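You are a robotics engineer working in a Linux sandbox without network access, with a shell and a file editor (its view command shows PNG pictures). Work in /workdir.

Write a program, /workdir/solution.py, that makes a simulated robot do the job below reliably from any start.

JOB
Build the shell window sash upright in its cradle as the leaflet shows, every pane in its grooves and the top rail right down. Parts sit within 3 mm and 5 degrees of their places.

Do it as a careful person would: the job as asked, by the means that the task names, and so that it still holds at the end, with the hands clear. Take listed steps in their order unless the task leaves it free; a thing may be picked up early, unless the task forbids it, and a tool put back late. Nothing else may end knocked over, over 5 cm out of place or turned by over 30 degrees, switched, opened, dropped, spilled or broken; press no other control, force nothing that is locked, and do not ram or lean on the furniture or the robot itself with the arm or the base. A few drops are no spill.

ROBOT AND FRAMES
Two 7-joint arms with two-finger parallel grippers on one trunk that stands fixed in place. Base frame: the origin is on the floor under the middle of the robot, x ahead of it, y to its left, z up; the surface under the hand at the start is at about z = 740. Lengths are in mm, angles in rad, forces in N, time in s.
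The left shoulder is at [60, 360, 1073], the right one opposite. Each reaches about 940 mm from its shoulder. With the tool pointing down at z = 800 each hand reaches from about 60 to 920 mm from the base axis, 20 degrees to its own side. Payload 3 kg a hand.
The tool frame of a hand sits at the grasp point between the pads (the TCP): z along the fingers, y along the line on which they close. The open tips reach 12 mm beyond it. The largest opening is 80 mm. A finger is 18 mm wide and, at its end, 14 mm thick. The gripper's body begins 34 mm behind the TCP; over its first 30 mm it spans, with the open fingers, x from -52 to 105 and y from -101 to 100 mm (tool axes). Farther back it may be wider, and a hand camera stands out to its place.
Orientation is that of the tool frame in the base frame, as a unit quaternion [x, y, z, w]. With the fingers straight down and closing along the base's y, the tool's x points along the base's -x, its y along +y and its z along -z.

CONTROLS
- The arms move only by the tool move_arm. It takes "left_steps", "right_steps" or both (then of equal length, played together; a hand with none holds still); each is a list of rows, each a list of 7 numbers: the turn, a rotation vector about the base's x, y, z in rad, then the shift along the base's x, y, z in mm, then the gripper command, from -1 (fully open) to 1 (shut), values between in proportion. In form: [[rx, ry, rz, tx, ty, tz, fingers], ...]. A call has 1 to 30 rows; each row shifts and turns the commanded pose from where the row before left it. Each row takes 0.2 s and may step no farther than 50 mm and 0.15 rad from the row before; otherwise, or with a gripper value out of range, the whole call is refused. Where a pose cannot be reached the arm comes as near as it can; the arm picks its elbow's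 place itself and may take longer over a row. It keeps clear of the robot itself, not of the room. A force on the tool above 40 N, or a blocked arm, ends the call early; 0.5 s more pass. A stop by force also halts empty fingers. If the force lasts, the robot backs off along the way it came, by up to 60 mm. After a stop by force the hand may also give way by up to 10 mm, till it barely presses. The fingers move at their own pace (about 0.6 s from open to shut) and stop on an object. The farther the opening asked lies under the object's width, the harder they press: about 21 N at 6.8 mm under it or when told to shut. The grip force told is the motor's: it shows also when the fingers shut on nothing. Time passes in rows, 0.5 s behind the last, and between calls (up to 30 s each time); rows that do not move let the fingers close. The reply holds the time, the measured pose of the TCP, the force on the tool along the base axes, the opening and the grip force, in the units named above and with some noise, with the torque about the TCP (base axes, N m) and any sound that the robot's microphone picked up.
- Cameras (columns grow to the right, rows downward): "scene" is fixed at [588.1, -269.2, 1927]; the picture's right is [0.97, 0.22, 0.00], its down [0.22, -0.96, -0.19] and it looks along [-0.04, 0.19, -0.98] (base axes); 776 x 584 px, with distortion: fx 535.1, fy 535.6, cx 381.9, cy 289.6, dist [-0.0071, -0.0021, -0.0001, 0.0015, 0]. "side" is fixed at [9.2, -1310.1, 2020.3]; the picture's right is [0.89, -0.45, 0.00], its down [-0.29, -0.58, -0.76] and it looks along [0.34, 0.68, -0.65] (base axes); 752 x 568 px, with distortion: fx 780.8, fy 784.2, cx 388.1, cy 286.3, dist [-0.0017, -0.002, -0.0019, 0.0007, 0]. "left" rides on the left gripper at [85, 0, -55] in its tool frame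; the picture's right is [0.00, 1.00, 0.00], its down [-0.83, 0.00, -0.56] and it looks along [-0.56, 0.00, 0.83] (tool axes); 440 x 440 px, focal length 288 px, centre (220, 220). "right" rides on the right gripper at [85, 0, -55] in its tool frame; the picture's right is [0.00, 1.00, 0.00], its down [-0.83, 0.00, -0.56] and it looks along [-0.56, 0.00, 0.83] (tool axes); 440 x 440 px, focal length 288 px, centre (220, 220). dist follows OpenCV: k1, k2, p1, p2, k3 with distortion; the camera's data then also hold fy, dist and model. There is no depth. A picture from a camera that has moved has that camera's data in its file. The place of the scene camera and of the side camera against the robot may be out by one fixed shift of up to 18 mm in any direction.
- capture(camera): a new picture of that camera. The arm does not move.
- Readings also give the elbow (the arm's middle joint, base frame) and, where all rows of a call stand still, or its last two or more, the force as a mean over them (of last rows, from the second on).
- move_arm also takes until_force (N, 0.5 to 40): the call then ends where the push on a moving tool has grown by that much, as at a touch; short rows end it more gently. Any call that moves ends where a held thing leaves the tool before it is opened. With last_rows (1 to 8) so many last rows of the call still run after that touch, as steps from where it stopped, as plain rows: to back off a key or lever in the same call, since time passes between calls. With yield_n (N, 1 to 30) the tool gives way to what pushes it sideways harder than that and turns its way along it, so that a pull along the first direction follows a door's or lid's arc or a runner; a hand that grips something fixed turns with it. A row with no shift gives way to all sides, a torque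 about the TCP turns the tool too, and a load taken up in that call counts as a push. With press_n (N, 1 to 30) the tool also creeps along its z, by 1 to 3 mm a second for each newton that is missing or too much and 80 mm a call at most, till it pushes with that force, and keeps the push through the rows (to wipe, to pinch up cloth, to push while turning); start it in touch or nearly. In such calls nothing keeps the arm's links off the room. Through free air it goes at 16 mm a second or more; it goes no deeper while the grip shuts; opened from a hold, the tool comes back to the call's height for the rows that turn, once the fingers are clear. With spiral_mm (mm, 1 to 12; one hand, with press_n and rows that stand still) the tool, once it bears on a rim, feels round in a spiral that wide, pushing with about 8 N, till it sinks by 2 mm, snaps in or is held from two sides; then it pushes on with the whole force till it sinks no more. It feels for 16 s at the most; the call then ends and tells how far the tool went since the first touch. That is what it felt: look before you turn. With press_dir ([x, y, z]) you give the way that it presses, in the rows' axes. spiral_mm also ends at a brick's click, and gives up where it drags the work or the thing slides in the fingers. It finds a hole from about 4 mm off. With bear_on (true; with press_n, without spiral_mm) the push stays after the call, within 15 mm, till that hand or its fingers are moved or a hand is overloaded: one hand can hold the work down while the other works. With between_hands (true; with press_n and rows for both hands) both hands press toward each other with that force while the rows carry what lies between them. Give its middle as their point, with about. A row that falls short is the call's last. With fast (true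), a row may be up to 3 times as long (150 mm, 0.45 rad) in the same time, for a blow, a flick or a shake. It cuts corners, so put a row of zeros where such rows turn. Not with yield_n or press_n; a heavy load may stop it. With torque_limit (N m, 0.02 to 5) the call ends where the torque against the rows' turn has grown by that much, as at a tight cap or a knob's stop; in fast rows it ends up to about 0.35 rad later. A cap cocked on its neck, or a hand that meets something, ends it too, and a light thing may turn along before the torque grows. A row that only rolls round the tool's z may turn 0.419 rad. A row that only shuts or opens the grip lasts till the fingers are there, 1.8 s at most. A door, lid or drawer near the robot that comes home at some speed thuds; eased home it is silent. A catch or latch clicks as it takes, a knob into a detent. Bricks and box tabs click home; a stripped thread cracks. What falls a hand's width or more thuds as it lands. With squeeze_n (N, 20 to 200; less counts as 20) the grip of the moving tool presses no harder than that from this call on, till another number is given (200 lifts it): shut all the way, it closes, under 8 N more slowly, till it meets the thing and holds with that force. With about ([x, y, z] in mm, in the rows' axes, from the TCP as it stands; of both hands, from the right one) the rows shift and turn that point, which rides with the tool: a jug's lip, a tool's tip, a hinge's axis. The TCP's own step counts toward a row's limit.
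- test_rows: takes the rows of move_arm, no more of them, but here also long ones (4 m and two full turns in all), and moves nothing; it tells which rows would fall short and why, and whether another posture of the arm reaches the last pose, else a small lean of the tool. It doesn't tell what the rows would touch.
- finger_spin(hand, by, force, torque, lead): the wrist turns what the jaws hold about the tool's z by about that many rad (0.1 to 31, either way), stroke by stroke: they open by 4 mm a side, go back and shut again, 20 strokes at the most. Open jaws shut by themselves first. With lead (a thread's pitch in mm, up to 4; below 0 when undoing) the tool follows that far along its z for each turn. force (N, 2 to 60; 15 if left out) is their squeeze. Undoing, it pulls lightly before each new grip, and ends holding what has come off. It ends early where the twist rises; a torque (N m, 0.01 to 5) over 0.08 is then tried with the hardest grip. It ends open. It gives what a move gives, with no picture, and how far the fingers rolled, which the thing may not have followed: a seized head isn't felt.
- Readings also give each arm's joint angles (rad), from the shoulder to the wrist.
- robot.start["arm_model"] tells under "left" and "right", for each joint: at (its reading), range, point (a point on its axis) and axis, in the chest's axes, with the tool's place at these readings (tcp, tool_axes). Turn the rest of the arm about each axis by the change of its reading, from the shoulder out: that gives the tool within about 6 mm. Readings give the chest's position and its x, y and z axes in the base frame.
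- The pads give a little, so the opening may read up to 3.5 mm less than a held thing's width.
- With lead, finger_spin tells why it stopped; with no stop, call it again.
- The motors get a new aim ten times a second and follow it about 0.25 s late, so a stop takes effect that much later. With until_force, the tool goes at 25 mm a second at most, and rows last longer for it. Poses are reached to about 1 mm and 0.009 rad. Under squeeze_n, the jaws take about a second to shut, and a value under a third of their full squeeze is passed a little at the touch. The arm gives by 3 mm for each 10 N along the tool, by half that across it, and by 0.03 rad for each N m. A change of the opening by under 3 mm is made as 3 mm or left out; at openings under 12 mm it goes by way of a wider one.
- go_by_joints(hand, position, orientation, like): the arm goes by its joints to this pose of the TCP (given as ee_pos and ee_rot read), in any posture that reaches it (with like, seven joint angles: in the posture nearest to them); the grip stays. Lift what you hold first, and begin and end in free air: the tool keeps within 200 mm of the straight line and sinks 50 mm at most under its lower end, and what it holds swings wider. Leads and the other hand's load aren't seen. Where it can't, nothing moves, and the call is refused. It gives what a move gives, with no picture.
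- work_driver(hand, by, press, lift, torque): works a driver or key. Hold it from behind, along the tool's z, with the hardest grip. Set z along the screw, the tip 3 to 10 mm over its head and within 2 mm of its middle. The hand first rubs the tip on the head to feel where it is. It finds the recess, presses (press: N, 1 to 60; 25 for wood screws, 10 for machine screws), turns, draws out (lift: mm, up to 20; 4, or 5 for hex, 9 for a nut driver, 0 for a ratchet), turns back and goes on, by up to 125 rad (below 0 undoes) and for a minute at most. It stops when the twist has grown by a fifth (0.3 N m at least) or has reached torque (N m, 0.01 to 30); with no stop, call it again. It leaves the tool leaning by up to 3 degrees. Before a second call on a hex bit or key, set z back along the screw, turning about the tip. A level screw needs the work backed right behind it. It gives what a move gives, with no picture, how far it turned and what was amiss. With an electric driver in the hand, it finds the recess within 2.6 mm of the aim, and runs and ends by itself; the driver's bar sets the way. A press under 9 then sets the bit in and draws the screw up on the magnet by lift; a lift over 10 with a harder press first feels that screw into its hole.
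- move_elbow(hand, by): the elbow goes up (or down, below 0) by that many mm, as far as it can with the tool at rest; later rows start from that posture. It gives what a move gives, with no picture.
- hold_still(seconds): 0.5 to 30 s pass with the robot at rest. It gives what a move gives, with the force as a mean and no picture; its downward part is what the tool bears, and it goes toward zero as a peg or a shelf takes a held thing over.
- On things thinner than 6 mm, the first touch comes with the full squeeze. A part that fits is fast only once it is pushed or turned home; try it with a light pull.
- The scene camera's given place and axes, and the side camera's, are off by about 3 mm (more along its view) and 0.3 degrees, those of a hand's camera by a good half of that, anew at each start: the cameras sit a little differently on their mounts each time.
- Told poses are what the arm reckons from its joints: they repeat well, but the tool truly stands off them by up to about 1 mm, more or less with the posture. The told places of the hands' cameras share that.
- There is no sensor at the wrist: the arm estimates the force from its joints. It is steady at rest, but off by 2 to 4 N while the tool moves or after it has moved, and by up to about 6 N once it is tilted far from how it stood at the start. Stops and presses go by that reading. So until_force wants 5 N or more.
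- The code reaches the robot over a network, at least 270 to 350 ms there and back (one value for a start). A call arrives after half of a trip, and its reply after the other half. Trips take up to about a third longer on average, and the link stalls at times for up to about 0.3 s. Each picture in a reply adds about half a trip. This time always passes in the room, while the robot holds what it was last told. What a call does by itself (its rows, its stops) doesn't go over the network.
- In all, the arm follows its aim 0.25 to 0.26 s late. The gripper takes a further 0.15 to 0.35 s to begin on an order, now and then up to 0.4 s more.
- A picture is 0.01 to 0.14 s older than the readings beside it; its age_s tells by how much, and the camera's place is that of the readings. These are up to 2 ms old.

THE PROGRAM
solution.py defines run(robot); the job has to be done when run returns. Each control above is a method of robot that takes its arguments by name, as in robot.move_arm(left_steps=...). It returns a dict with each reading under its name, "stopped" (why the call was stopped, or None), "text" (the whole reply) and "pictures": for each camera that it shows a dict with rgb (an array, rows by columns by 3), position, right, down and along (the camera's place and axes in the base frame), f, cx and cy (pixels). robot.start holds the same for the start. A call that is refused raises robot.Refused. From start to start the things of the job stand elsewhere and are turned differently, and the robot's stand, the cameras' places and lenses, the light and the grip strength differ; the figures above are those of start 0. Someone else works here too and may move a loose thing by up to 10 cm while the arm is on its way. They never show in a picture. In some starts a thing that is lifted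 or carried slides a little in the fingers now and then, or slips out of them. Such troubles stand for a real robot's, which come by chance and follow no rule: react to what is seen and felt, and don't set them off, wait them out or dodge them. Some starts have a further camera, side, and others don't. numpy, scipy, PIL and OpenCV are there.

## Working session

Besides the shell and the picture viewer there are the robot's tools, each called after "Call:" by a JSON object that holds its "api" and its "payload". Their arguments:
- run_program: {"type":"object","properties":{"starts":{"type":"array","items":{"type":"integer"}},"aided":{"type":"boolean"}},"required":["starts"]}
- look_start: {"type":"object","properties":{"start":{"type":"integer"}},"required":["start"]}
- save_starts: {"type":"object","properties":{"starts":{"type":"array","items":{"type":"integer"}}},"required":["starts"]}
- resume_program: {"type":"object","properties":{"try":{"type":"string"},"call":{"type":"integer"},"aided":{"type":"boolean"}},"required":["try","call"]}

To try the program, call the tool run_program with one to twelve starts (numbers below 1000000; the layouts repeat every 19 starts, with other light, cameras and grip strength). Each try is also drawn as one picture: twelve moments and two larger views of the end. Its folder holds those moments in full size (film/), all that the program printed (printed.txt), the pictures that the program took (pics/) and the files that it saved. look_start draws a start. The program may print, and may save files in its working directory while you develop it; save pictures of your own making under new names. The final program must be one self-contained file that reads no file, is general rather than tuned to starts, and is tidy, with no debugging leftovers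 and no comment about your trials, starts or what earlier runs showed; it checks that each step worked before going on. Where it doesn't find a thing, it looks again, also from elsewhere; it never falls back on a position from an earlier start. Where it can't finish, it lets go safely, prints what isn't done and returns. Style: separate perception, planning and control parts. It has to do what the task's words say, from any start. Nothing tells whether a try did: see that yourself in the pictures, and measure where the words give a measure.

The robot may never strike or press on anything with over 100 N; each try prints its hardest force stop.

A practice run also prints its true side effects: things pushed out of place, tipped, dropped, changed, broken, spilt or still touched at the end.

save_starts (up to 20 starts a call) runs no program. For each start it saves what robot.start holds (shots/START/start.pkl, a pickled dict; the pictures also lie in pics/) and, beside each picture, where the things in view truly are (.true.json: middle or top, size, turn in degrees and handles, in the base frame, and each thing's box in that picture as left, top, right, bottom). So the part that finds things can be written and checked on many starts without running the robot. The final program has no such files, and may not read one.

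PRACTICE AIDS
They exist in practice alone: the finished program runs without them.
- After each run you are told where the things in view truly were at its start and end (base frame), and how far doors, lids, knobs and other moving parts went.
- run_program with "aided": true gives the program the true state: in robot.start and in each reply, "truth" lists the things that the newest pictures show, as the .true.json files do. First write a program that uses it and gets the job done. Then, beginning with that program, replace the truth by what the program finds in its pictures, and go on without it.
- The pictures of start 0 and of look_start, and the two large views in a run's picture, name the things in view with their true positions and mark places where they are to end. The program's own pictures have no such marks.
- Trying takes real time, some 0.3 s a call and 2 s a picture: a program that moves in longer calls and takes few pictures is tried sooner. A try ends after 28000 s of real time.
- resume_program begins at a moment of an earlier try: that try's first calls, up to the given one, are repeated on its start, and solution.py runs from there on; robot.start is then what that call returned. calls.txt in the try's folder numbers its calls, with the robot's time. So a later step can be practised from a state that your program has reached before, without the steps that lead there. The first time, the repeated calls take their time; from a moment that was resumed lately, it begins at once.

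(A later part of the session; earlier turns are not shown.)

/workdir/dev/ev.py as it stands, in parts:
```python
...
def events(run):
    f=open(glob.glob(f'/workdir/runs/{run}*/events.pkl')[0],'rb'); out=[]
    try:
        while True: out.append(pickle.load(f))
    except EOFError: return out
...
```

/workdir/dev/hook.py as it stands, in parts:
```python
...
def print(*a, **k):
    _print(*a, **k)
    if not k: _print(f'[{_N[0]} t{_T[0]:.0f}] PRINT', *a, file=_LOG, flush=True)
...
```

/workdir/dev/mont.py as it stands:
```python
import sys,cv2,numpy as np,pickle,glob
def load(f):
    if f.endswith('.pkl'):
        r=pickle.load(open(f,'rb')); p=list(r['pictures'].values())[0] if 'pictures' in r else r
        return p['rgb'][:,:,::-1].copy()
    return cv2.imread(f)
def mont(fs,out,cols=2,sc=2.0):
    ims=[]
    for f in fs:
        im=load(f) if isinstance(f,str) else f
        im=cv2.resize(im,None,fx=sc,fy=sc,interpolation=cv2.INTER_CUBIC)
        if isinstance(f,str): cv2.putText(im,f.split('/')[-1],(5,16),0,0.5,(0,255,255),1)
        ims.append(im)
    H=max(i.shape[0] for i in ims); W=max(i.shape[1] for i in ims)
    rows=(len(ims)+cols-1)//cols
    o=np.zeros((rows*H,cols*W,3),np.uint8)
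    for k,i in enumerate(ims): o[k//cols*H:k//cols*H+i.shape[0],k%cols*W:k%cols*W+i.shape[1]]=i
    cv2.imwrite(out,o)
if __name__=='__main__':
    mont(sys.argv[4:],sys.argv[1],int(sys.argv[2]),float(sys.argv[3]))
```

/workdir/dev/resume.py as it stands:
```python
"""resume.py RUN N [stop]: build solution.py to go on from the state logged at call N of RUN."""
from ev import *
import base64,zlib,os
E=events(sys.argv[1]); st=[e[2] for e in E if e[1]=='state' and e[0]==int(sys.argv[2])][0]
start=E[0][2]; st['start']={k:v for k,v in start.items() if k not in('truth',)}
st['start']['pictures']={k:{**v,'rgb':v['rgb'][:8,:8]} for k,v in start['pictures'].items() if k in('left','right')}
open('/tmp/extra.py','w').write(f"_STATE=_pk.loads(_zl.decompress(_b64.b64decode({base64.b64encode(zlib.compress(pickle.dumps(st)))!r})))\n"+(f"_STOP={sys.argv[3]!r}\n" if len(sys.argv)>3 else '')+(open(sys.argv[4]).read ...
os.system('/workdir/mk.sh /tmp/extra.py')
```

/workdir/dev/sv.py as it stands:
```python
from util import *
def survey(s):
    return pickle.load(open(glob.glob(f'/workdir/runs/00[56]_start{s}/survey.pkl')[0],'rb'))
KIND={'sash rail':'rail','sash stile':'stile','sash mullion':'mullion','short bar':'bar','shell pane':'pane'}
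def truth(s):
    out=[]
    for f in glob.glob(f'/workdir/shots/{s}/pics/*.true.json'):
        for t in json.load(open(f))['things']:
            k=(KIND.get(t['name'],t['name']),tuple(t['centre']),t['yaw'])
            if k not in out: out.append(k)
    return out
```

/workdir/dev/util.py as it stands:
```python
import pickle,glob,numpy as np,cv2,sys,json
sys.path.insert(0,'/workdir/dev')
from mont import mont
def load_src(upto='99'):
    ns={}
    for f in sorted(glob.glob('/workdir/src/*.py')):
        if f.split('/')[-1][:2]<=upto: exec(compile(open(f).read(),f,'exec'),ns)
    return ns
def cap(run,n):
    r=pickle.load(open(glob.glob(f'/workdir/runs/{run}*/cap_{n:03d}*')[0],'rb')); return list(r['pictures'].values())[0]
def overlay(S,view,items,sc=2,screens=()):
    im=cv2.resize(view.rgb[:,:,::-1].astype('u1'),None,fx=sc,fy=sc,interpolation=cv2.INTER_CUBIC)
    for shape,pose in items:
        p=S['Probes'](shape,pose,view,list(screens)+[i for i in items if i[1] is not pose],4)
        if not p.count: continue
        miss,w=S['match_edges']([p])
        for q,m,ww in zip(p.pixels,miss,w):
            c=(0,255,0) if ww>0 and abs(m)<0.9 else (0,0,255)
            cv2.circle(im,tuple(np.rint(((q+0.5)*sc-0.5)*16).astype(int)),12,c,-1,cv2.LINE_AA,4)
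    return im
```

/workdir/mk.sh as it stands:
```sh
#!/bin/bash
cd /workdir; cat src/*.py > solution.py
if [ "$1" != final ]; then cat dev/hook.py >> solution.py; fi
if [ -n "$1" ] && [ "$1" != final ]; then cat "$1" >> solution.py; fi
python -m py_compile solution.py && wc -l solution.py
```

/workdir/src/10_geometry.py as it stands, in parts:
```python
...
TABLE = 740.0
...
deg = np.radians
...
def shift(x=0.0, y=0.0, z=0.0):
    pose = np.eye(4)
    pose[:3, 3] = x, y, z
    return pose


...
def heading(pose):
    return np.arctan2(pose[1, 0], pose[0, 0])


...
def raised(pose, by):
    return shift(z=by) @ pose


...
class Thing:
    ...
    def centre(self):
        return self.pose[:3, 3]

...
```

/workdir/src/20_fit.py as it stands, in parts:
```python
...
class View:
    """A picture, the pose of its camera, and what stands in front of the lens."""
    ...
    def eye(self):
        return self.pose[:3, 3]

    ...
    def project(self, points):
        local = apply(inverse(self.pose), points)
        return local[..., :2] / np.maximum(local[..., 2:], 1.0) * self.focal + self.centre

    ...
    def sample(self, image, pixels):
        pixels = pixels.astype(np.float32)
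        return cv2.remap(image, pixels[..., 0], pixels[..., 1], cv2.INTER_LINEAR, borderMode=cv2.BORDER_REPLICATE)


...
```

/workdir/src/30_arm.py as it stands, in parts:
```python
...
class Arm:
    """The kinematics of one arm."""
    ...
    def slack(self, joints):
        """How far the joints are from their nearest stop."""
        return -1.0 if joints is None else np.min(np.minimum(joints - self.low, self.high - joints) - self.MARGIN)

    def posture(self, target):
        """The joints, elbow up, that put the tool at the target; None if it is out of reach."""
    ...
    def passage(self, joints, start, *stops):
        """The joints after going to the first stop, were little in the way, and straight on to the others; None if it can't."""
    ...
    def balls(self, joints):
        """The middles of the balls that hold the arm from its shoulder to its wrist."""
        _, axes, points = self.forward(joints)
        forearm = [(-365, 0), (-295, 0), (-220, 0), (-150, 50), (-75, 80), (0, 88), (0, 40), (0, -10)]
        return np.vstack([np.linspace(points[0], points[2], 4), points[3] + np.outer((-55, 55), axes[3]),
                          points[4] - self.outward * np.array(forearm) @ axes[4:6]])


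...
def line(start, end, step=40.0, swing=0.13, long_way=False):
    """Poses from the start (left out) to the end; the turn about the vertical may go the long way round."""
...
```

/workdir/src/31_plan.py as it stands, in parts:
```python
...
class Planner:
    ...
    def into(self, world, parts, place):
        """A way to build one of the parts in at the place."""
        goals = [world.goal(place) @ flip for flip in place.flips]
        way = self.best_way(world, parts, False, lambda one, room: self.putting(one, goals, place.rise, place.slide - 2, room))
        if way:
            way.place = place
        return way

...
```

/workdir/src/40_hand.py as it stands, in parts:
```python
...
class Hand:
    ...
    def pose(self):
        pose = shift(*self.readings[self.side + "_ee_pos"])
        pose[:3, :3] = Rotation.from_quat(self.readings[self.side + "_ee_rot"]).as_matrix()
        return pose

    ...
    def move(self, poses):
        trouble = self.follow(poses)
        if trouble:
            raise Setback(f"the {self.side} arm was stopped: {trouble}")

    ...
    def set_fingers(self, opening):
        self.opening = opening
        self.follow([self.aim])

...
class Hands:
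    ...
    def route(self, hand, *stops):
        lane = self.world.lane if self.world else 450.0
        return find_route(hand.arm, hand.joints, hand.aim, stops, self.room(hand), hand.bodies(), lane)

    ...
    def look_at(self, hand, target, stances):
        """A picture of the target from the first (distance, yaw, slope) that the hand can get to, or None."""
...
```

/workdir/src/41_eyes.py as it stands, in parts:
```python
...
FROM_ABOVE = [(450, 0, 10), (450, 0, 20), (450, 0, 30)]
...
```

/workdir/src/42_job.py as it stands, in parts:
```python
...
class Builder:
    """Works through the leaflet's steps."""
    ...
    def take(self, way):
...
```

```bash
cd /workdir && cat src/21_find.py src/22_track.py
```

```text
def camera_mount(picture, opening):
    """How a hand's camera sits off its told place, from where it sees the open fingers."""
    edges = np.array([
        [(10.86, 13.03, -4.01), (10.95, 12.88, 7.99)], [(11.03, 7.99, -3.99), (10.74, 8.02, 8.01)],
        [(7.78, 8.8, 11.0), (7.77, 12.5, 10.94)], [(7.65, 1.01, 10.75), (7.9, 7.5, 10.87)],
        [(-8.75, 0.51, -5.01), (-8.85, 6.5, -5.13)], [(8.0, 6.68, -6.84), (-8.0, 6.75, -6.75)],
        [(10.78, 13.99, -6.22), (11.81, 18.44, -14.23)], [(-6.73, 6.61, -6.33), (-7.14, 11.95, -16.35)],
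        [(11.53, 5.72, -6.42), (11.6, 12.35, -16.42)]])
    fingers = Shape([box(0.01, 0.01, 0.01)], mirrored(edges + (0, opening / 2, 0), "y"), 0.7)
    view = View(picture)
    fit = fit_shape(fingers, view.tool, (2, 2, 2, 0.15, 0.15, 0.15), [view])
    return inverse(CAMERA_IN_TOOL) @ inverse(fit.pose) @ view.tool @ CAMERA_IN_TOOL if fit.good() else np.eye(4)


# =============================================================================
# Perception: finding things on the table
# =============================================================================

WORK_AREA = (250.0, -720.0), (1020.0, 620.0)
CLEAR_RACK = 0.38
GROOVE_DIP = 0.9


def warmth(rgb):
    """High on the sash's wood, against the table and the grey fixtures."""
    return np.log(np.maximum(rgb[..., 0] - 0.6 * rgb[..., 1] - 0.4 * rgb[..., 2], 0) + 8)


def paleness(rgb):
    """High on the grey fixtures and the leaflet, against the table and the wood."""
    return np.log(np.maximum(rgb[..., 2] - 0.45 * rgb[..., 0], 0) + 8)


def box_pairs(x, y):
    """Points just inside a rectangle's outline, and their partners just outside it."""
    inset = min(0.5 * y, 7.0)
    along = np.linspace(-1, 1, int(np.clip(x / 11, 4, 10))) * (x - 8)
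    across = np.linspace(-1, 1, 3) * (y - inset)
    inner = [(a, s * (y - inset)) for a in along for s in SIGNS] + [(s * (x - 7), a) for a in across for s in SIGNS]
    outer = [(a, s * (y + 8)) for a in along for s in SIGNS] + [(s * (x + 8), a) for a in across for s in SIGNS]
    return np.array([inner, outer])


class Chart:
    """One measure of colour from several views, laid onto a level plane."""

    CELL = 3.0

    def __init__(self, views, measure, area, z, screens=()):
        self.low = np.array(area[0], float)
        xs, ys = (np.arange(a, b, self.CELL) for a, b in zip(*area))
        self.points = np.stack([*np.meshgrid(xs, ys, indexing="ij"), np.full((len(xs), len(ys)), z)], -1)
        total, weight = np.zeros((2, len(xs), len(ys)))
        for view in views:
            rays, pixels = self.points - view.eye, view.project(self.points)
            trust = view.sample(view.clear(screens), pixels) * (rays @ view.pose[:3, 2] > 20)
            trust *= (rays[..., 2] / norm(rays, axis=2)) ** 6 * (view.focal[0] / rays[..., 2]) ** 4
            total += trust * view.sample(measure(cv2.GaussianBlur(view.rgb, (0, 0), 1.0)), pixels)
            weight += trust
        self.value = np.where(weight > 1e-5, total / (weight + 1e-12), np.nan).astype(np.float32)

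    def blank(self, thing, margin=4.0):
        """Forgets what lies within a thing's outline."""
        cells = (apply(thing.pose, thing.shape.corners)[:, 1::-1] - self.low[::-1]) / self.CELL
        outline = cv2.convexHull(np.rint(cells).astype(np.int32))
        mask = np.zeros(self.value.shape, np.uint8)
        cv2.fillConvexPoly(mask, outline, 1)
        cv2.polylines(mask, [outline], True, 1, int(2 * margin / self.CELL) + 1)
        self.value[mask > 0] = np.nan

    def outlines(self, pairs, headings, contrast, least=0.35):
        """Level poses at which the inner points of the pairs outshine the outer ones, best first."""
        pad = int(norm(pairs, axis=2).max() / self.CELL) + 2
        padded = np.pad(self.value / contrast, pad, constant_values=np.nan)
        rows, columns = self.value.shape
        best, best_heading = np.zeros((2, rows, columns), np.float32)
        for angle in headings:
            cells = np.rint(pairs @ turn(z=angle)[:2, :2].T / self.CELL).astype(int) + pad
            score = np.zeros_like(best)
            for (i, j), (k, m) in zip(*cells):
                step = padded[i:i + rows, j:j + columns] - padded[k:k + rows, m:m + columns]
                cv2.patchNaNs(step, 0.1)
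                score += np.tanh(step)
            best_heading[score > best] = angle
            best = np.maximum(best, score)
        peaks = np.argwhere((best >= cv2.dilate(best, np.ones((7, 7), np.uint8))) & (best > least * pairs.shape[1]))
        peaks = sorted(map(tuple, peaks), key=lambda cell: -best[cell])
        return [shift(*self.points[cell][:2], TABLE) @ turn(z=float(best_heading[cell])) for cell in peaks]


def level_sigma(pose, slide, spin, lift=0.5):
    """The sigma of a thing that rests on one face: it slides and spins only."""
    up = np.abs(pose[2, :3]) > 0.7
    return np.r_[np.where(up, lift, slide), np.where(up, spin, 0.1)]


def fit_rack(guess, slots, pane, views, screens, reach):
    """Fits the rack with panes in these slots.  Its grain shows faint edges everywhere, so the clearest fit wins."""
    shape = Shape.joined([(SHAPES["rack"], np.eye(4))] + [(pane, slot) for slot in slots])
    guesses = [guess @ shift(y=by) for by in np.arange(-reach, reach + 1, 7)]
    return max((fit_shape(shape, one, (3, 3, 0.7, 0.25, 0.25, 1), views, screens) for one in guesses), key=lambda fit: fit.clarity)


def find_rack(views, slots, known, like=0.0):
    """The best fit of the rack, which looks the same either way round, with a heading near the given one."""
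    chart = Chart(views, paleness, WORK_AREA, TABLE + 13)
    for thing in known:
        chart.blank(thing)
    guesses = chart.outlines(box_pairs(90, 106), like + deg(np.arange(-90, 90, 3)), 0.4)[:3]
    fits = [fit_rack(guess, slots, SHAPES["pane"], views, screens_of(known), 21) for guess in guesses]
    return max(fits, key=lambda fit: fit.clarity * (fit.count > 100), default=Fit(None))


def find_fixtures(views):
    """The leaflet, the cradle and the full rack, as far as they are found."""
    chart = Chart(views, paleness, WORK_AREA, TABLE + 13)
    edge = np.linspace(-195, 195, 10)
    leaflet = np.array([[(9, y) for y in edge] + [(x, s * 198) for x in (8, 16, 24) for s in SIGNS],
                        [(-10, y) for y in edge] + [(x, s * 232) for x in (8, 16, 24) for s in SIGNS]])
    found = {}
    for kind, pairs, headings, contrast in (("leaflet", leaflet, np.arange(-20, 21, 2), 1.5),
                                            ("cradle", box_pairs(198, 42), np.arange(60, 121, 2), 0.4)):
        screens = screens_of(found.values())
        guesses = chart.outlines(pairs, deg(headings), contrast)[:3]
        fits = [fit_shape(SHAPES[kind], guess, level_sigma(guess, 5, 1.5), views, screens) for guess in guesses]
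        fit = max(fits, key=lambda one: one.support, default=None)
        if fit and fit.good(0.35):
            found[kind] = Thing(kind, spot_of(fit.pose))
            chart.blank(found[kind])
    fit = find_rack(views, RACK_SLOTS, list(found.values()))
    if fit.clarity > CLEAR_RACK:
        found["rack"] = Thing("rack", spot_of(fit.pose))
    return found


def groove_dip(shape, pose, views, screens):
    """How bright a part is along the middle of its z face, against the rest of that face; None if no view shows it."""
    along, dips = np.linspace(-1, 1, 30) * 0.85 * min(shape.high[0], 65), []
    points = apply(pose, corners(along, np.linspace(-6, 6, 13), shape.high[2:]))
    for view in views:
        seen, pixels = view.sees(points, [(shape, pose)] + screens).reshape(30, 13).all(1), view.project(points).reshape(30, 13, 2)
        if seen.sum() > 8 and norm(pixels[15, 0] - pixels[15, -1]) > 5:
            profile = np.median(view.sample(view.smooth[..., 0], pixels)[seen], axis=0)
            dips.append(profile[3:-3].min() / min(profile[:4].max(), profile[-4:].max()))
    return min(dips, default=None)


def turned_to_groove(stile, view, screens):
    """The pose of a stile that lies on its side, from whether the flank in view has the groove."""
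    for flank, other in itertools.permutations((stile.pose, stile.pose @ turn(x=np.pi))):
        dip = groove_dip(stile.shape, flank, [view], screens)
        if dip is not None:
            return flank if dip < GROOVE_DIP else other
    return None


def refit(part, views, screens, slide):
    """Fits a lying part near its pose, as level if it lies flat on the table and else as lying anyhow."""
    spin = np.degrees(0.4 * slide / part.shape.high[0]) + 1
    sigma = level_sigma(part.pose, slide, spin) if part.lies_flat else (slide, slide, slide, 8, spin + 1, spin + 1)
    return fit_along(part.shape, part.pose, sigma, views, screens)


def fit_lying(kind, floor, views, screens):
    """Fits a wooden part as lying on a floor frame, with a groove up or else any other face."""
    def rolled(roll):
        return refit(Thing(kind, SHAPES[kind].laid(floor, deg(roll))), views, screens, 4.0)

    fit = rolled(0)
    if (groove_dip(SHAPES[kind], fit.pose, views, screens) or 0) < GROOVE_DIP:
        return fit
    return max(rolled(180) if kind == "stile" else fit, rolled(90), key=lambda one: one.support)


def support_under(spot, half, things):
    """The floor frame on which a part over this spot would come to rest, given what lies there."""
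    points = apply(inverse(spot), np.vstack([apply(thing.pose, thing.shape.skin) for thing in things]))
    along, up = np.vstack([points[(np.abs(points) < (*half, 75)).all(1), ::2], (-half[0], 0), (half[0], 0)]).T
    slopes = np.linspace(-1, 1, 101)
    heights = (up - np.outer(slopes, along)).max(1)
    return spot @ shift(z=heights.min()) @ turn(y=-np.arctan(slopes[heights.argmin()]))


def overlaps(pose, other, half):
    along, across = np.abs((pose[:2, 3] - other[:2, 3]) @ turn(z=heading(other))[:2, :2])
    return along < 1.5 * half[0] and across < 14


def has_room(part, things):
    """Whether a part's pose keeps its axis out of the things."""
    axis = apply(part.pose, np.outer(np.linspace(-0.9, 0.9, 25), part.shape.high * (1, 0, 0)))
    return all(thing.shape.distance(apply(inverse(thing.pose), axis)).min() > 3 for thing in things)


def find_wood(views, wanted, known, level=17.0):
    """Finds wooden parts of the wanted kinds (a list, with repeats) whose tops are about that far above the table.
    Returns each with the support of its fit."""
    wanted, found, raised_up = list(wanted), {}, level > 20
    chart = Chart(views, warmth, WORK_AREA, TABLE + level, screens_of(thing for thing in known if thing.top > TABLE + 60))
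    for thing in known:
        if thing.top <= TABLE + 60 and not (raised_up and thing.kind in ("cradle", "rack")):
            chart.blank(thing, 0 if thing.kind in ("cradle", "rack") else 4)
    for kinds, half, step in ((("rail",), (176, 13), 2), (("stile", "mullion"), (93, 11), 4), (("bar",), (30, 10), 12)):
        if not set(kinds) & set(wanted):
            continue
        tried, fits = [], []
        for spot in chart.outlines(box_pairs(*half), deg(np.arange(0, 180, step)), 0.6):
            if len(tried) < sum(map(wanted.count, kinds)) + 2 and not any(overlaps(spot, other, half) for other in tried):
                tried.append(spot)
                floor = support_under(spot, half, known) if raised_up else spot
                fits += [(kind, fit_lying(kind, floor, views, screens_of([*known, *found]))) for kind in kinds if kind in wanted]
        for kind, fit in sorted(fits, key=lambda pair: -pair[1].support):
            part = Thing(kind, fit.pose)
            if kind in wanted and fit.good(0.55, 20) and has_room(part, [*known, *found]):
                wanted.remove(kind)
                found[part] = fit.support
                chart.blank(part)
    return found


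# =============================================================================
# Perception: a closer look at things whose place is about known
# =============================================================================

def fit_held(part, guess, tool, views, screens):
    """Fits a part in a hand, which can only have slid and turned between the flat pads."""
    across = np.abs(guess[:3, :3].T @ tool[:3, 1]) > 0.7

    def fit(pose, slide, some):
        sigma = np.r_[np.where(across, 1.0, slide), np.where(across, 0.8 * slide, 0.4)]
        return (fit_shape if part.kind == "pane" else fit_along)(part.shape, pose, sigma, some, screens)

    near = fit(guess, 2.0, views)
    fits = [near, fit(fit(guess, 7.0, views[:1]).pose, 1.5, views)]
    if max(one.support for one in fits) < 0.8:
        fits += [fit(tool @ turn(y=deg(sign * by)) @ inverse(tool) @ guess, 3.0, views) for by in (7, 14, 22) for sign in SIGNS]
    # A pane's outline is faint against the leaflet, so it takes more to believe that it has slid.
    return max(fits, key=lambda one: one.merit * (1.2 if one is near and part.kind == "pane" else 1.0))


def align_view(view, sash, pose, screens):
    """Sets a view's camera right against the sash.  Tells whether that worked."""
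    fit = fit_shape(sash, pose, (1.5, 1.5, 1.5, 0.15, 0.15, 0.2), [view], screens)
    if fit.good(0.5, 80):
        view.move(pose @ inverse(fit.pose))
    return fit.good(0.5, 80)


def colours(view, points):
    return view.sample(view.smooth, view.project(points)[None])[0]


def likeness(part, pose, view, screens, wood):
    """How much of a pane's or a bar's face, were it at the pose, has its colour.  wood: the sash's colour."""
    if part.kind == "pane":
        points = corners(np.linspace(-20, 20, 9), (0,), np.linspace(-23, 23, 16))
    else:
        front = np.sign(apply(inverse(pose), view.eye)[1])
        section = [(10, z) for z in np.linspace(-6, 6, 7)] + [(7, 7), (4, 7)]
        points = [(x, front * y, z) for x in np.linspace(-25, 25, 14) for y, z in section]
    points = apply(pose, points)
    points = points[view.sees(points, screens)]
    if len(points) < 30:
        return 0.0
    if part.kind == "bar":
        return np.mean(warmth(colours(view, points)) > warmth(wood) - 0.35)
    above, below = (paleness(colours(view, points + (0, 0, by))) for by in (2.5, -2.5))
    return np.mean((np.minimum(above, below) > paleness(wood) + 0.45) & (np.abs(above - below) < 0.2))


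def height_by_colour(part, most, view, screens, wood):
    """About how far a pane or a bar stands above its place; None if it is not seen on the way there."""
    heights = np.arange(0, most, 2.0)
    shares = np.array([likeness(part, raised(part.pose, by), view, screens, wood) for by in heights])
    if shares.max() < 0.75:
        return None
    first = np.argmax(shares >= 0.75)
    return heights[first + (0 if part.kind == "pane" else shares[first:first + 4].argmax())]


def height_by_edges(part, heights, view, screens):
    """How far the highest end of a wooden part stands above its place; None if it is at none of the heights."""
    up, across = np.abs(part.pose[2, :3]) > 0.7, np.arange(3) == 1
    sigma = np.r_[np.where(up, 5.0 if up[0] else 2.5, 0.6), np.where(across, 1.0, 0.2)]
    best = None
    for by in heights:
        fit = fit_shape(part.shape, raised(part.pose, by), sigma, [view], screens)
        best = fit if best is None or fit.merit > best.merit else best
        if best.good(0.75, 12):
            break
    if not best.good(0.55, 12):
        return None
    return (apply(best.pose, part.shape.corners) - apply(part.pose, part.shape.corners))[:, 2].max()


def height_above(part, most, view, things):
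    """How far a built part stands above its place; None if it is not seen on the way there."""
    screens = screens_of(things, part)
    if part.kind not in ("pane", "bar"):
        return height_by_edges(part, np.arange(0, most, 8.0), view, screens)
    frame = np.vstack([apply(thing.pose, thing.shape.skin) for thing in things
                       if thing.kind in ("stile", "mullion") and thing.top > TABLE + 100])
    frame = frame[view.sees(frame, screens)]
    height = height_by_colour(part, most, view, screens, np.median(colours(view, frame), axis=0)) if len(frame) else None
    if height is None or part.kind == "pane":
        return height
    closer = height_by_edges(part, [height], view, screens)
    return height if closer is None or abs(closer - height) > 5 else closer
```

```bash
cd /workdir/dev && cat > xp.py <<'EOF'
def _exp(s, steps):
    w = s.world; place = s.steps[5][0]
    for share, place in zip(_SHARES, s.steps[5]):
        way = s.planner.into(w, w.panes, place); hand = s.hands[way.side]
        s.take(way)
        poses = s.hands.route(hand, way.hover, way.put)
        k = int(share * len(poses))
        hand.move(poses[:k])
        hand.part = None; hand.set_fingers(8); print('drop', share, k, len(poses), 'at', hand.pose[:3, 3].round(), 'rack', w.rack.centre.round(), round(np.degrees(heading(w.rack.pose))))
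        p = hand.pose[:3, 3]
        s.hands.look_at(hand, (*p[:2], TABLE), FROM_ABOVE)
        print([(t['centre'], t['yaw'], t.get('size')) for t in _TRUTH[0] if 'pane' in t['name'] and t['centre'][2] != 812])
    raise _Done
Builder.fill = _exp
_SHARES = (0.35, 0.55, 0.7, 0.85)
EOF
grep "==" ../runs/011_start52/log.txt | cut -c1-120 | tail -12; python resume.py 011_start52 297 zzz xp.py; cat ev.py | head -30
```

```text
[225 t596] == lower pane 4 left from [608.7 371.8 779. ] tilt 0 cost 18.4 lift 70.0 open 26 cpu 63 wall 1013
[241 t645] == short bar 1 right from [493.9 -48.8 747. ] tilt 0 cost 13.5 lift 54.0 open 46 cpu 64 wall 1085
[262 t695] == short bar 2 right from [ 641.  -319.8  747.3] tilt 0 cost 13.7 lift 54.0 open 46 cpu 67 wall 1162
[286 t748] == aside bar to [493.9 -48.8 747. ] left from [732.5 137.9 748. ] tilt 20 cost 4.8 lift 0.0 open 46 cpu 71 wa
[297 t782] == short bar 3 right from [493.9 -48.8 747. ] tilt 0 cost 13.5 lift 54.0 open 46 cpu 71 wall 1355
[336 t867] == aside bar to [493.9 -48.8 747. ] left from [867.9 264.6 747.2] tilt 10 cost 8.4 lift 0.0 open 80 cpu 79 wa
[347 t900] == short bar 4 right from [493.9 -48.8 747. ] tilt 0 cost 13.5 lift 54.0 open 46 cpu 79 wall 1706
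[362 t937] == upper pane 1 left from [618.3 265.1 779. ] tilt 0 cost 1.3 lift 0.0 open 26 cpu 81 wall 1798
[378 t979] == upper pane 2 left from [659.2 346.6 779. ] tilt 0 cost 1.3 lift 0.0 open 26 cpu 83 wall 1907
[395 t1023] == upper pane 3 left from [669.8 242.2 779. ] tilt 0 cost 1.3 lift 0.0 open 26 cpu 84 wall 1999
[412 t1068] == upper pane 4 left from [708.1 321.7 779. ] tilt 0 cost 0.9 lift 0.0 open 26 cpu 86 wall 2073
[428 t1114] == top rail right from [423.9 -48.8 754. ] tilt 0 cost 0.0 lift 0.0 open 52 cpu 88 wall 2157
2140 solution.py
from util import *
def events(run):
    f=open(glob.glob(f'/workdir/runs/{run}*/events.pkl')[0],'rb'); out=[]
    try:
        while True: out.append(pickle.load(f))
    except EOFError: return out
def pic(E,n):
    return next(list(e[4]['pictures'].values())[0] for e in E if e[0]==n and e[1]=='call')
def crop(S,p,point,half=60,sc=4):
    v=S['View'](p); c=v.project(np.array(point,float)); 
    M=np.array([[sc,0,half*sc-c[0]*sc],[0,sc,half*sc-c[1]*sc]]); im=cv2.warpAffine(p['rgb'][:,:,::-1].copy(),M,(2*half*sc,2*half*sc),flags=cv2.INTER_CUBIC)
    return im[::-1,::-1].copy() if p['down'][2]>0 else im
```

Call:
{"api": "resume_program", "payload": {"try": "011_start52", "call": 297, "aided": true}}

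```text
start 52: the program ran to its end; ended at 862 s after 37 calls; force stops 0; side effects: none; picture: runs/015_start52/film.png
truly, at the start (base frame, mm): sash rail middle [557.0, -63.0, 754.0], turned -95.0 degrees; sash rail middle [738.0, -83.0, 754.0], turned -91.0 degrees; sash stile middle [725.0, -436.0, 753.0], turned 87.0 degrees; sash mullion middle [867.0, -369.0, 748.0], turned 80.0 degrees; sash mullion middle [360.0, -237.0, 748.0], turned -90.0 degrees; sash mullion middle [800.0, -343.0, 748.0], turned -85.0 degrees; sash stile middle [534.0, -499.0, 753.0], turned 119.0 degrees; shell pane middle [556.0, 395.0, 779.0], turned -116.0 degrees; shell pane middle [517.0, 316.0, 779.0], turned -116.0 degrees; shell pane middle [607.0, 370.0, 779.0], turned -116.0 degrees; shell pane middle [567.0, 291.0, 779.0], turned -116.0 degrees; shell pane middle [657.0, 345.0, 779.0], turned -116.0 degrees; shell pane middle [618.0, 266.0, 779.0], turned -116.0 degrees; shell pane middle [707.0, 320.0, 779.0], turned -116.0 degrees; shell pane middle [668.0, 242.0, 779.0], turned -116.0 degrees; short bar middle [866.0, 264.0, 747.0], turned -140.0 degrees
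truly, at the end (base frame, mm): sash rail middle [423.0, -49.0, 754.0], turned -90.0 degrees; sash rail middle [633.0, -50.0, 769.0], turned -90.0 degrees; sash stile middle [633.0, -207.0, 849.0], turned -95.0 degrees; sash mullion middle [633.0, -126.0, 849.0], turned -15.0 degrees; sash mullion middle [633.0, 26.0, 849.0], turned 163.0 degrees; sash mullion middle [633.0, -50.0, 849.0], turned 171.0 degrees; sash stile middle [633.0, 107.0, 849.0], turned 99.0 degrees; shell pane middle [633.0, -12.0, 812.0], turned 90.0 degrees; shell pane middle [633.0, 64.0, 812.0], turned 90.0 degrees; shell pane middle [633.0, -165.0, 812.0], turned -90.0 degrees; shell pane middle [632.0, -88.0, 812.0], turned 90.0 degrees; shell pane middle [728.0, 36.0, 741.0], turned 81.0 degrees; shell pane middle [619.0, 174.0, 760.0], turned 172.0 degrees; shell pane middle [822.0, -113.0, 741.0], turned 69.0 degrees; shell pane middle [701.0, 174.0, 741.0], turned -138.0 degrees; short bar middle [866.0, 264.0, 747.0], turned -140.0 degrees
drop 0.35 10 31 at [ 664.  218. 1022.] rack [613. 320. 740.] 63
[([657.0, 345.0, 779.0], -117.0, [66.0, 66.0, 1.0]), ([618.0, 266.0, 779.0], -117.0, [66.0, 66.0, 1.0]), ([707.0, 320.0, 779.0], -117.0, [66.0, 66.0, 1.0]), ([701.0, 174.0, 741.0], -138.0, [66.0, 66.0, 1.0])]
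drop 0.55 17 31 at [ 626.  135. 1025.] rack [614. 320. 740.] 63
[([657.0, 345.0, 779.0], -117.0, [66.0, 66.0, 1.0]), ([619.0, 173.0, 760.0], 172.0, [66.0, 66.0, 1.0]), ([707.0, 320.0, 779.0], -117.0, [66.0, 66.0, 1.0]), ([701.0, 174.0, 741.0], -138.0, [66.0, 66.0, 1.0])]
drop 0.7 21 31 at [ 658.   49. 1027.] rack [614. 320. 740.] 63
[([657.0, 345.0, 779.0], -117.0, [66.0, 66.0, 1.0]), ([619.0, 174.0, 760.0], 172.0, [66.0, 66.0, 1.0]), ([822.0, -113.0, 741.0], 69.0, [66.0, 66.0, 1.0]), ([701.0, 174.0, 741.0], -138.0, [66.0, 66.0, 1.0])]
drop 0.85 19 23 at [ 635. -124. 1029.] rack [612. 317. 740.] 63
[([728.0, 36.0, 741.0], 81.0, [66.0, 66.0, 1.0]), ([619.0, 174.0, 760.0], 172.0, [66.0, 66.0, 1.0]), ([822.0, -113.0, 741.0], 69.0, [66.0, 66.0, 1.0]), ([701.0, 174.0, 741.0], -138.0, [66.0, 66.0, 1.0])]
```

```bash
cd /workdir/dev && cat pv.py; cat util.py; ls ../runs/015_start52/pics; grep -n "capture" ../runs/015_start52/calls.txt | tail -8
```

```text
"""pv.py RUN scale n... : pictures with the last fits of that call drawn on."""
from ev import *
S=load_src(); globals().update(S); E=events(sys.argv[1]); sc=float(sys.argv[2]); ims=[]
for n in map(int,sys.argv[3:]):
    p=pic(E,n); im=cv2.resize(p['rgb'][:,:,::-1].copy(),None,fx=sc,fy=sc,interpolation=cv2.INTER_CUBIC); v=View(p)
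    last={}
    for e in E:
        if e[1]=='fit' and e[0] in(n,n+1) and e[3]!='sash':
            for vp in e[6]:
                if norm(vp[:3,3]-v.eye)<12: last[(e[3],tuple((e[4][:3,3]/25).round()))]=(e[3],e[5],vp)
    for k,pose,vp in list(last.values())[-6:]:
        v.pose=vp; P=apply(pose,SHAPES[k].points[::2]); P=P[v.sees(P,[(SHAPES[k],pose)])]
        for q in v.project(P): cv2.circle(im,tuple(np.rint((q+.5)*sc-.5).astype(int)),0,(0,255,0),-1)
    if p['down'][2]>0.5: im=im[::-1,::-1].copy()
    cv2.putText(im,str(n),(5,20),0,0.7,(0,0,255),2); ims.append(im)
mont(ims,'../v/a.png',2 if len(ims) in(2,4) else 3,1)
import pickle,glob,numpy as np,cv2,sys,json
sys.path.insert(0,'/workdir/dev')
from mont import mont
def load_src(upto='99'):
    ns={}
    for f in sorted(glob.glob('/workdir/src/*.py')):
        if f.split('/')[-1][:2]<=upto: exec(compile(open(f).read(),f,'exec'),ns)
    return ns
def cap(run,n):
    r=pickle.load(open(glob.glob(f'/workdir/runs/{run}*/cap_{n:03d}*')[0],'rb')); return list(r['pictures'].values())[0]
def overlay(S,view,items,sc=2,screens=()):
    im=cv2.resize(view.rgb[:,:,::-1].astype('u1'),None,fx=sc,fy=sc,interpolation=cv2.INTER_CUBIC)
    for shape,pose in items:
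        p=S['Probes'](shape,pose,view,list(screens)+[i for i in items if i[1] is not pose],4)
        if not p.count: continue
        miss,w=S['match_edges']([p])
        for q,m,ww in zip(p.pixels,miss,w):
            c=(0,255,0) if ww>0 and abs(m)<0.9 else (0,0,255)
            cv2.circle(im,tuple(np.rint(((q+0.5)*sc-0.5)*16).astype(int)),12,c,-1,cv2.LINE_AA,4)
    return im
346_left.json
346_left.png
353_left.json
353_left.png
355_left.json
355_left.png
362_left.json
362_left.png
365_left.json
365_left.png
372_left.json
372_left.png
374_left.json
374_left.png
381_left.json
381_left.png
300:300 791.5 s capture
307:307 804.6 s capture
309:309 808.5 s capture
316:316 821.8 s capture
318:318 825.6 s capture
325:325 840.6 s capture
327:327 846.1 s capture
334:334 861.9 s capture
```

View /workdir/runs/015_start52/film.png

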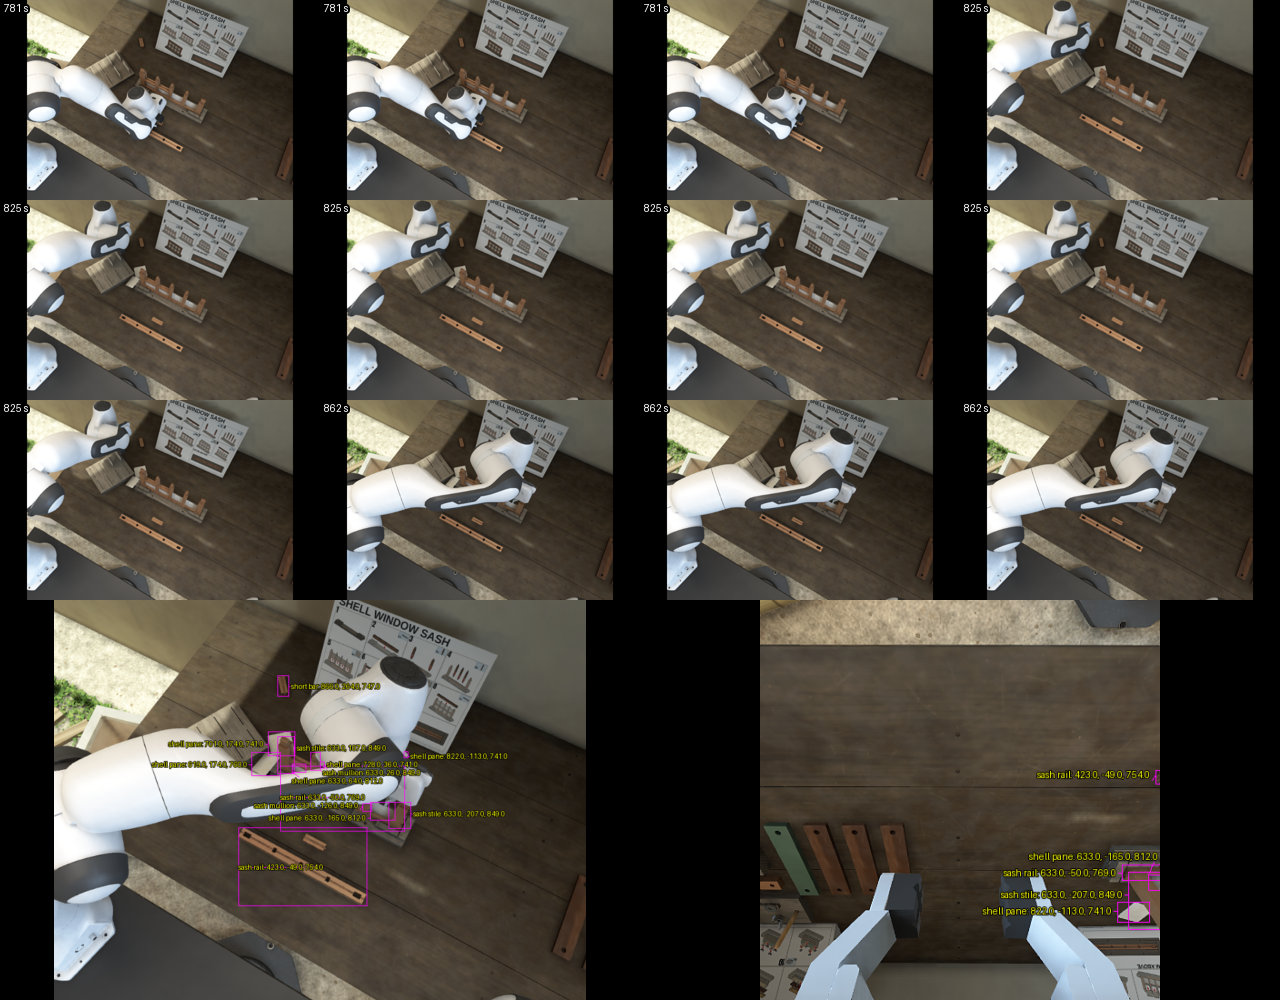

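```bash
cd /workdir/dev && python - <<'EOF'
from util import *
ims=[cv2.resize(cv2.imread(f'/workdir/runs/015_start52/pics/{n}_left.png')[::-1,::-1],None,fx=1.4,fy=1.4,interpolation=cv2.INTER_CUBIC) for n in (362,381)]
mont(ims,'../v/a.png',2,1)
EOF
```

```text
(no output)
```

View /workdir/v/a.png

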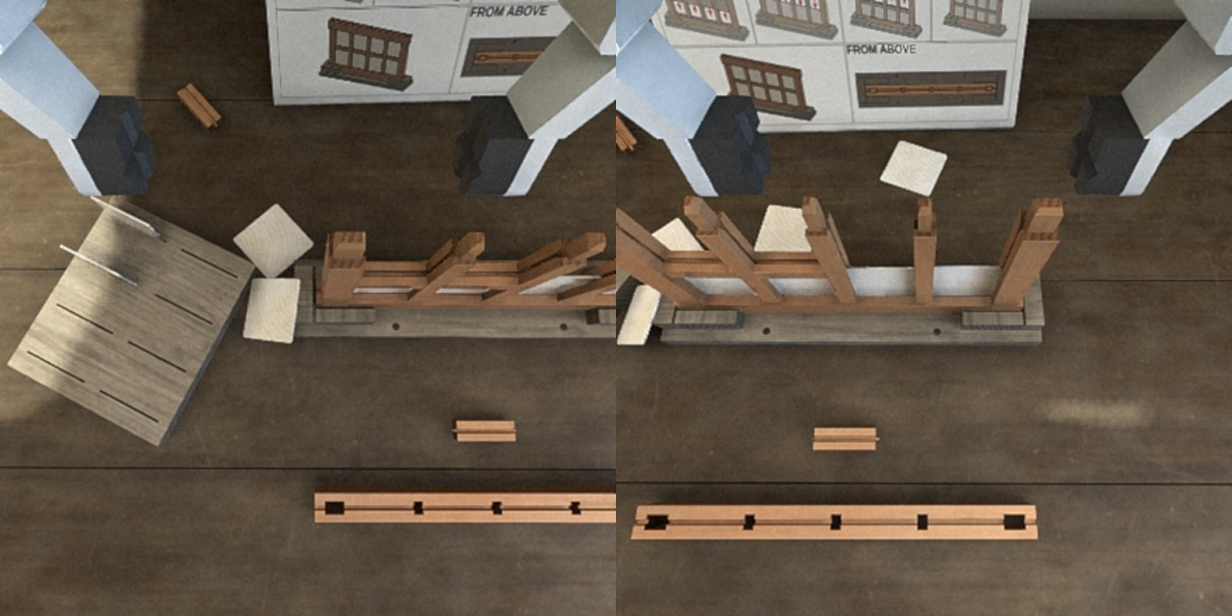

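```bash
cd /workdir/dev && cat > t9.py <<'EOF'
from util import *
S=load_src('20'); globals().update(S)
ims=[]
for st in (0,3,8,14):
    s=pickle.load(open(f'/workdir/shots/{st}/start.pkl','rb'))
    p=s['pictures']['scene']; v=View(p)
    xs=np.arange(1100,-250,-3.0); ys=np.arange(900,-900,-3.0)
    P=np.stack([*np.meshgrid(xs,ys,indexing='ij'),np.full((len(xs),len(ys)),740.)],-1)
    im=v.sample(v.rgb,v.project(P))[:,:,::-1].astype('u1').copy()
    for x in range(-200,1100,100): cv2.line(im,(0,int((1100-x)/3)),(10,int((1100-x)/3)),(0,0,255),1); cv2.putText(im,str(x),(12,int((1100-x)/3)+4),0,0.35,(0,0,255))
    for y in range(-800,900,200): cv2.putText(im,str(y),(int((900-y)/3)-10,20),0,0.35,(0,0,255)); cv2.line(im,(int((900-y)/3),0),(int((900-y)/3),10),(0,0,255),1)
    ims.append(im)
mont(ims,'../v/a.png',2,1)
EOF
python t9.py; ls ../shots
```

```text
0
1
10
11
12
13
14
15
16
17
18
2
3
4
5
6
7
8
9
```

View /workdir/v/a.png

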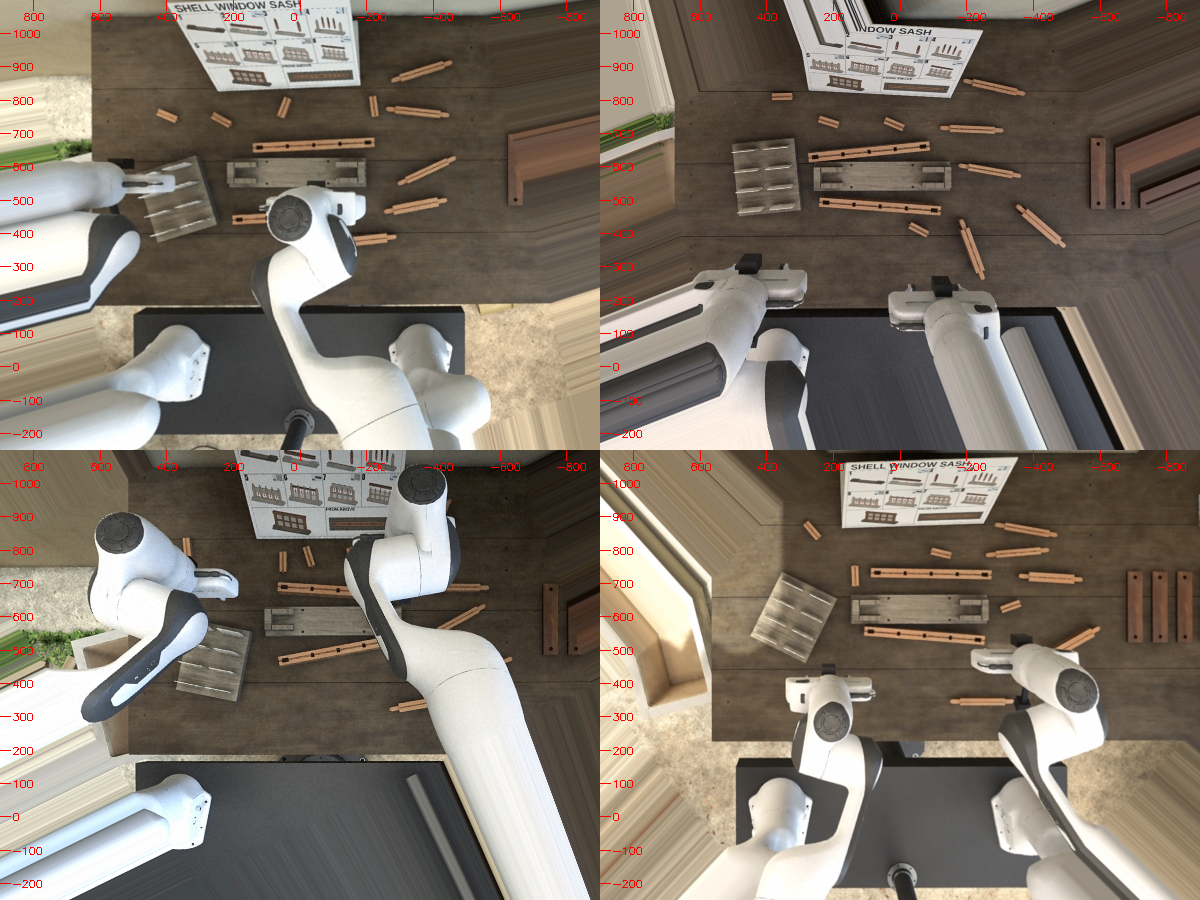

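```bash
cd /workdir/dev && cat > t9.py <<'EOF'
from util import *
S=load_src('31'); globals().update(S)
np.set_printoptions(precision=2,suppress=True,linewidth=200)
s=pickle.load(open(f'/workdir/shots/0/start.pkl','rb'))
arm=Arm(s,'left'); rest=arm.posture(arm.rest); print(rest, np.array([arm.low,arm.high]))
for ye in (470,570,670):
  for x in (300,400,500,600):
    out=[]
    for sgn in (1,-1):
      for tilt in (90,78):
        z=np.array([0,-np.sin(deg(tilt)),-np.cos(deg(tilt))]); xx=np.array([sgn,0,0.]); T=np.eye(4); T[:3,:3]=np.column_stack([xx,np.cross(z,xx),z]); T[:3,3]=x,ye+20,741
        j=arm.posture(T); pre=raised(T@shift(z=-60),0)
        p=arm.passage(rest,arm.rest,pre,T)
        out.append(f"{sgn:+d}/{tilt} "+('none ' if j is None else f'{arm.slack(j):.2f} ')+('none' if p is None else f'{arm.slack(p):.2f} j6 {p[5]:.2f} low {(arm.balls(p)[:,2]-Arm.BALLS).min():.0f}'))
    print(ye,x,' | '.join(out))
EOF
python t9.py
```

```text
[-0.7  -0.78  0.    2.74 -0.    1.18 -0.7 ] [[-2.86 -1.73 -2.86  0.5  -2.86 -0.58 -3.65]
 [ 2.86  1.73  2.86  3.04  2.86  3.12  2.08]]
470 300 +1/90 0.36 none | +1/78 0.35 0.03 j6 1.25 low 803 | -1/90 0.73 0.71 j6 1.73 low 767 | -1/78 0.64 0.66 j6 1.53 low 809
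470 400 +1/90 0.25 none | +1/78 0.25 none | -1/90 0.66 0.66 j6 1.78 low 770 | -1/78 0.80 0.79 j6 1.57 low 812
470 500 +1/90 0.11 none | +1/78 0.11 none | -1/90 0.56 0.56 j6 1.81 low 765 | -1/78 0.69 0.69 j6 1.61 low 807
470 600 +1/90 none none | +1/78 none none | -1/90 0.39 0.39 j6 1.83 low 756 | -1/78 0.53 0.53 j6 1.64 low 799
570 300 +1/90 0.28 none | +1/78 0.28 0.03 j6 1.48 low 804 | -1/90 0.63 0.61 j6 1.90 low 772 | -1/78 0.77 0.74 j6 1.69 low 813
570 400 +1/90 0.17 none | +1/78 0.17 none | -1/90 0.55 0.54 j6 1.94 low 769 | -1/78 0.69 0.68 j6 1.73 low 810
570 500 +1/90 0.01 none | +1/78 0.04 none | -1/90 0.41 0.41 j6 1.98 low 762 | -1/78 0.56 0.56 j6 1.77 low 805
570 600 +1/90 none none | +1/78 none none | -1/90 0.15 none | -1/78 0.35 0.35 j6 1.83 low 794
670 300 +1/90 0.20 none | +1/78 0.22 0.04 j6 1.73 low 804 | -1/90 0.47 0.44 j6 2.11 low 771 | -1/78 0.62 0.59 j6 1.88 low 812
670 400 +1/90 0.06 none | +1/78 0.10 none | -1/90 0.35 0.34 j6 2.16 low 766 | -1/78 0.51 0.50 j6 1.93 low 808
670 500 +1/90 none none | +1/78 none none | -1/90 0.09 none | -1/78 0.33 none
670 600 +1/90 none none | +1/78 none none | -1/90 none none | -1/78 none none
```

```bash
cd /workdir/dev && cat surveys.py | head -20; python - <<'EOF'
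from ev import *
ims=[]
for r in (49,50,51,53,54,55,56,57):
    E=events(f'011_start{r}')
    caps=[e for e in E if e[1]=='call' and e[2]=='capture' and e[3]['camera']=='left']
    p=list(caps[0][4]['pictures'].values())[0]; ims.append(cv2.resize(p['rgb'][::-1,::-1,::-1].copy(),(300,300),interpolation=cv2.INTER_AREA))
mont(ims,'../v/a.png',4,1)
EOF
```

```text
from ev import *
from sv import truth,survey
import os
def survey_views(S,run):
    E=events(run); st=[e[2] for e in E if e[1]=='state'][0]
    caps=[e for e in E if e[1]=='call' and e[2]=='capture'][:6]
    return [S['View'](list(e[4]['pictures'].values())[0],st['hands'][e[3]['camera']][0],80) for e in caps],st,E
RUNS=sorted(os.path.basename(os.path.dirname(p)) for p in glob.glob('/workdir/runs/*/events.pkl') if int(p.split('/')[3][:3])>=8)
def rack_truth(s):
    P=np.array([c for k,c,y in truth(s%19) if k=='pane']); return P.mean(0) if len(P)==8 else np.full(3,np.nan)
```

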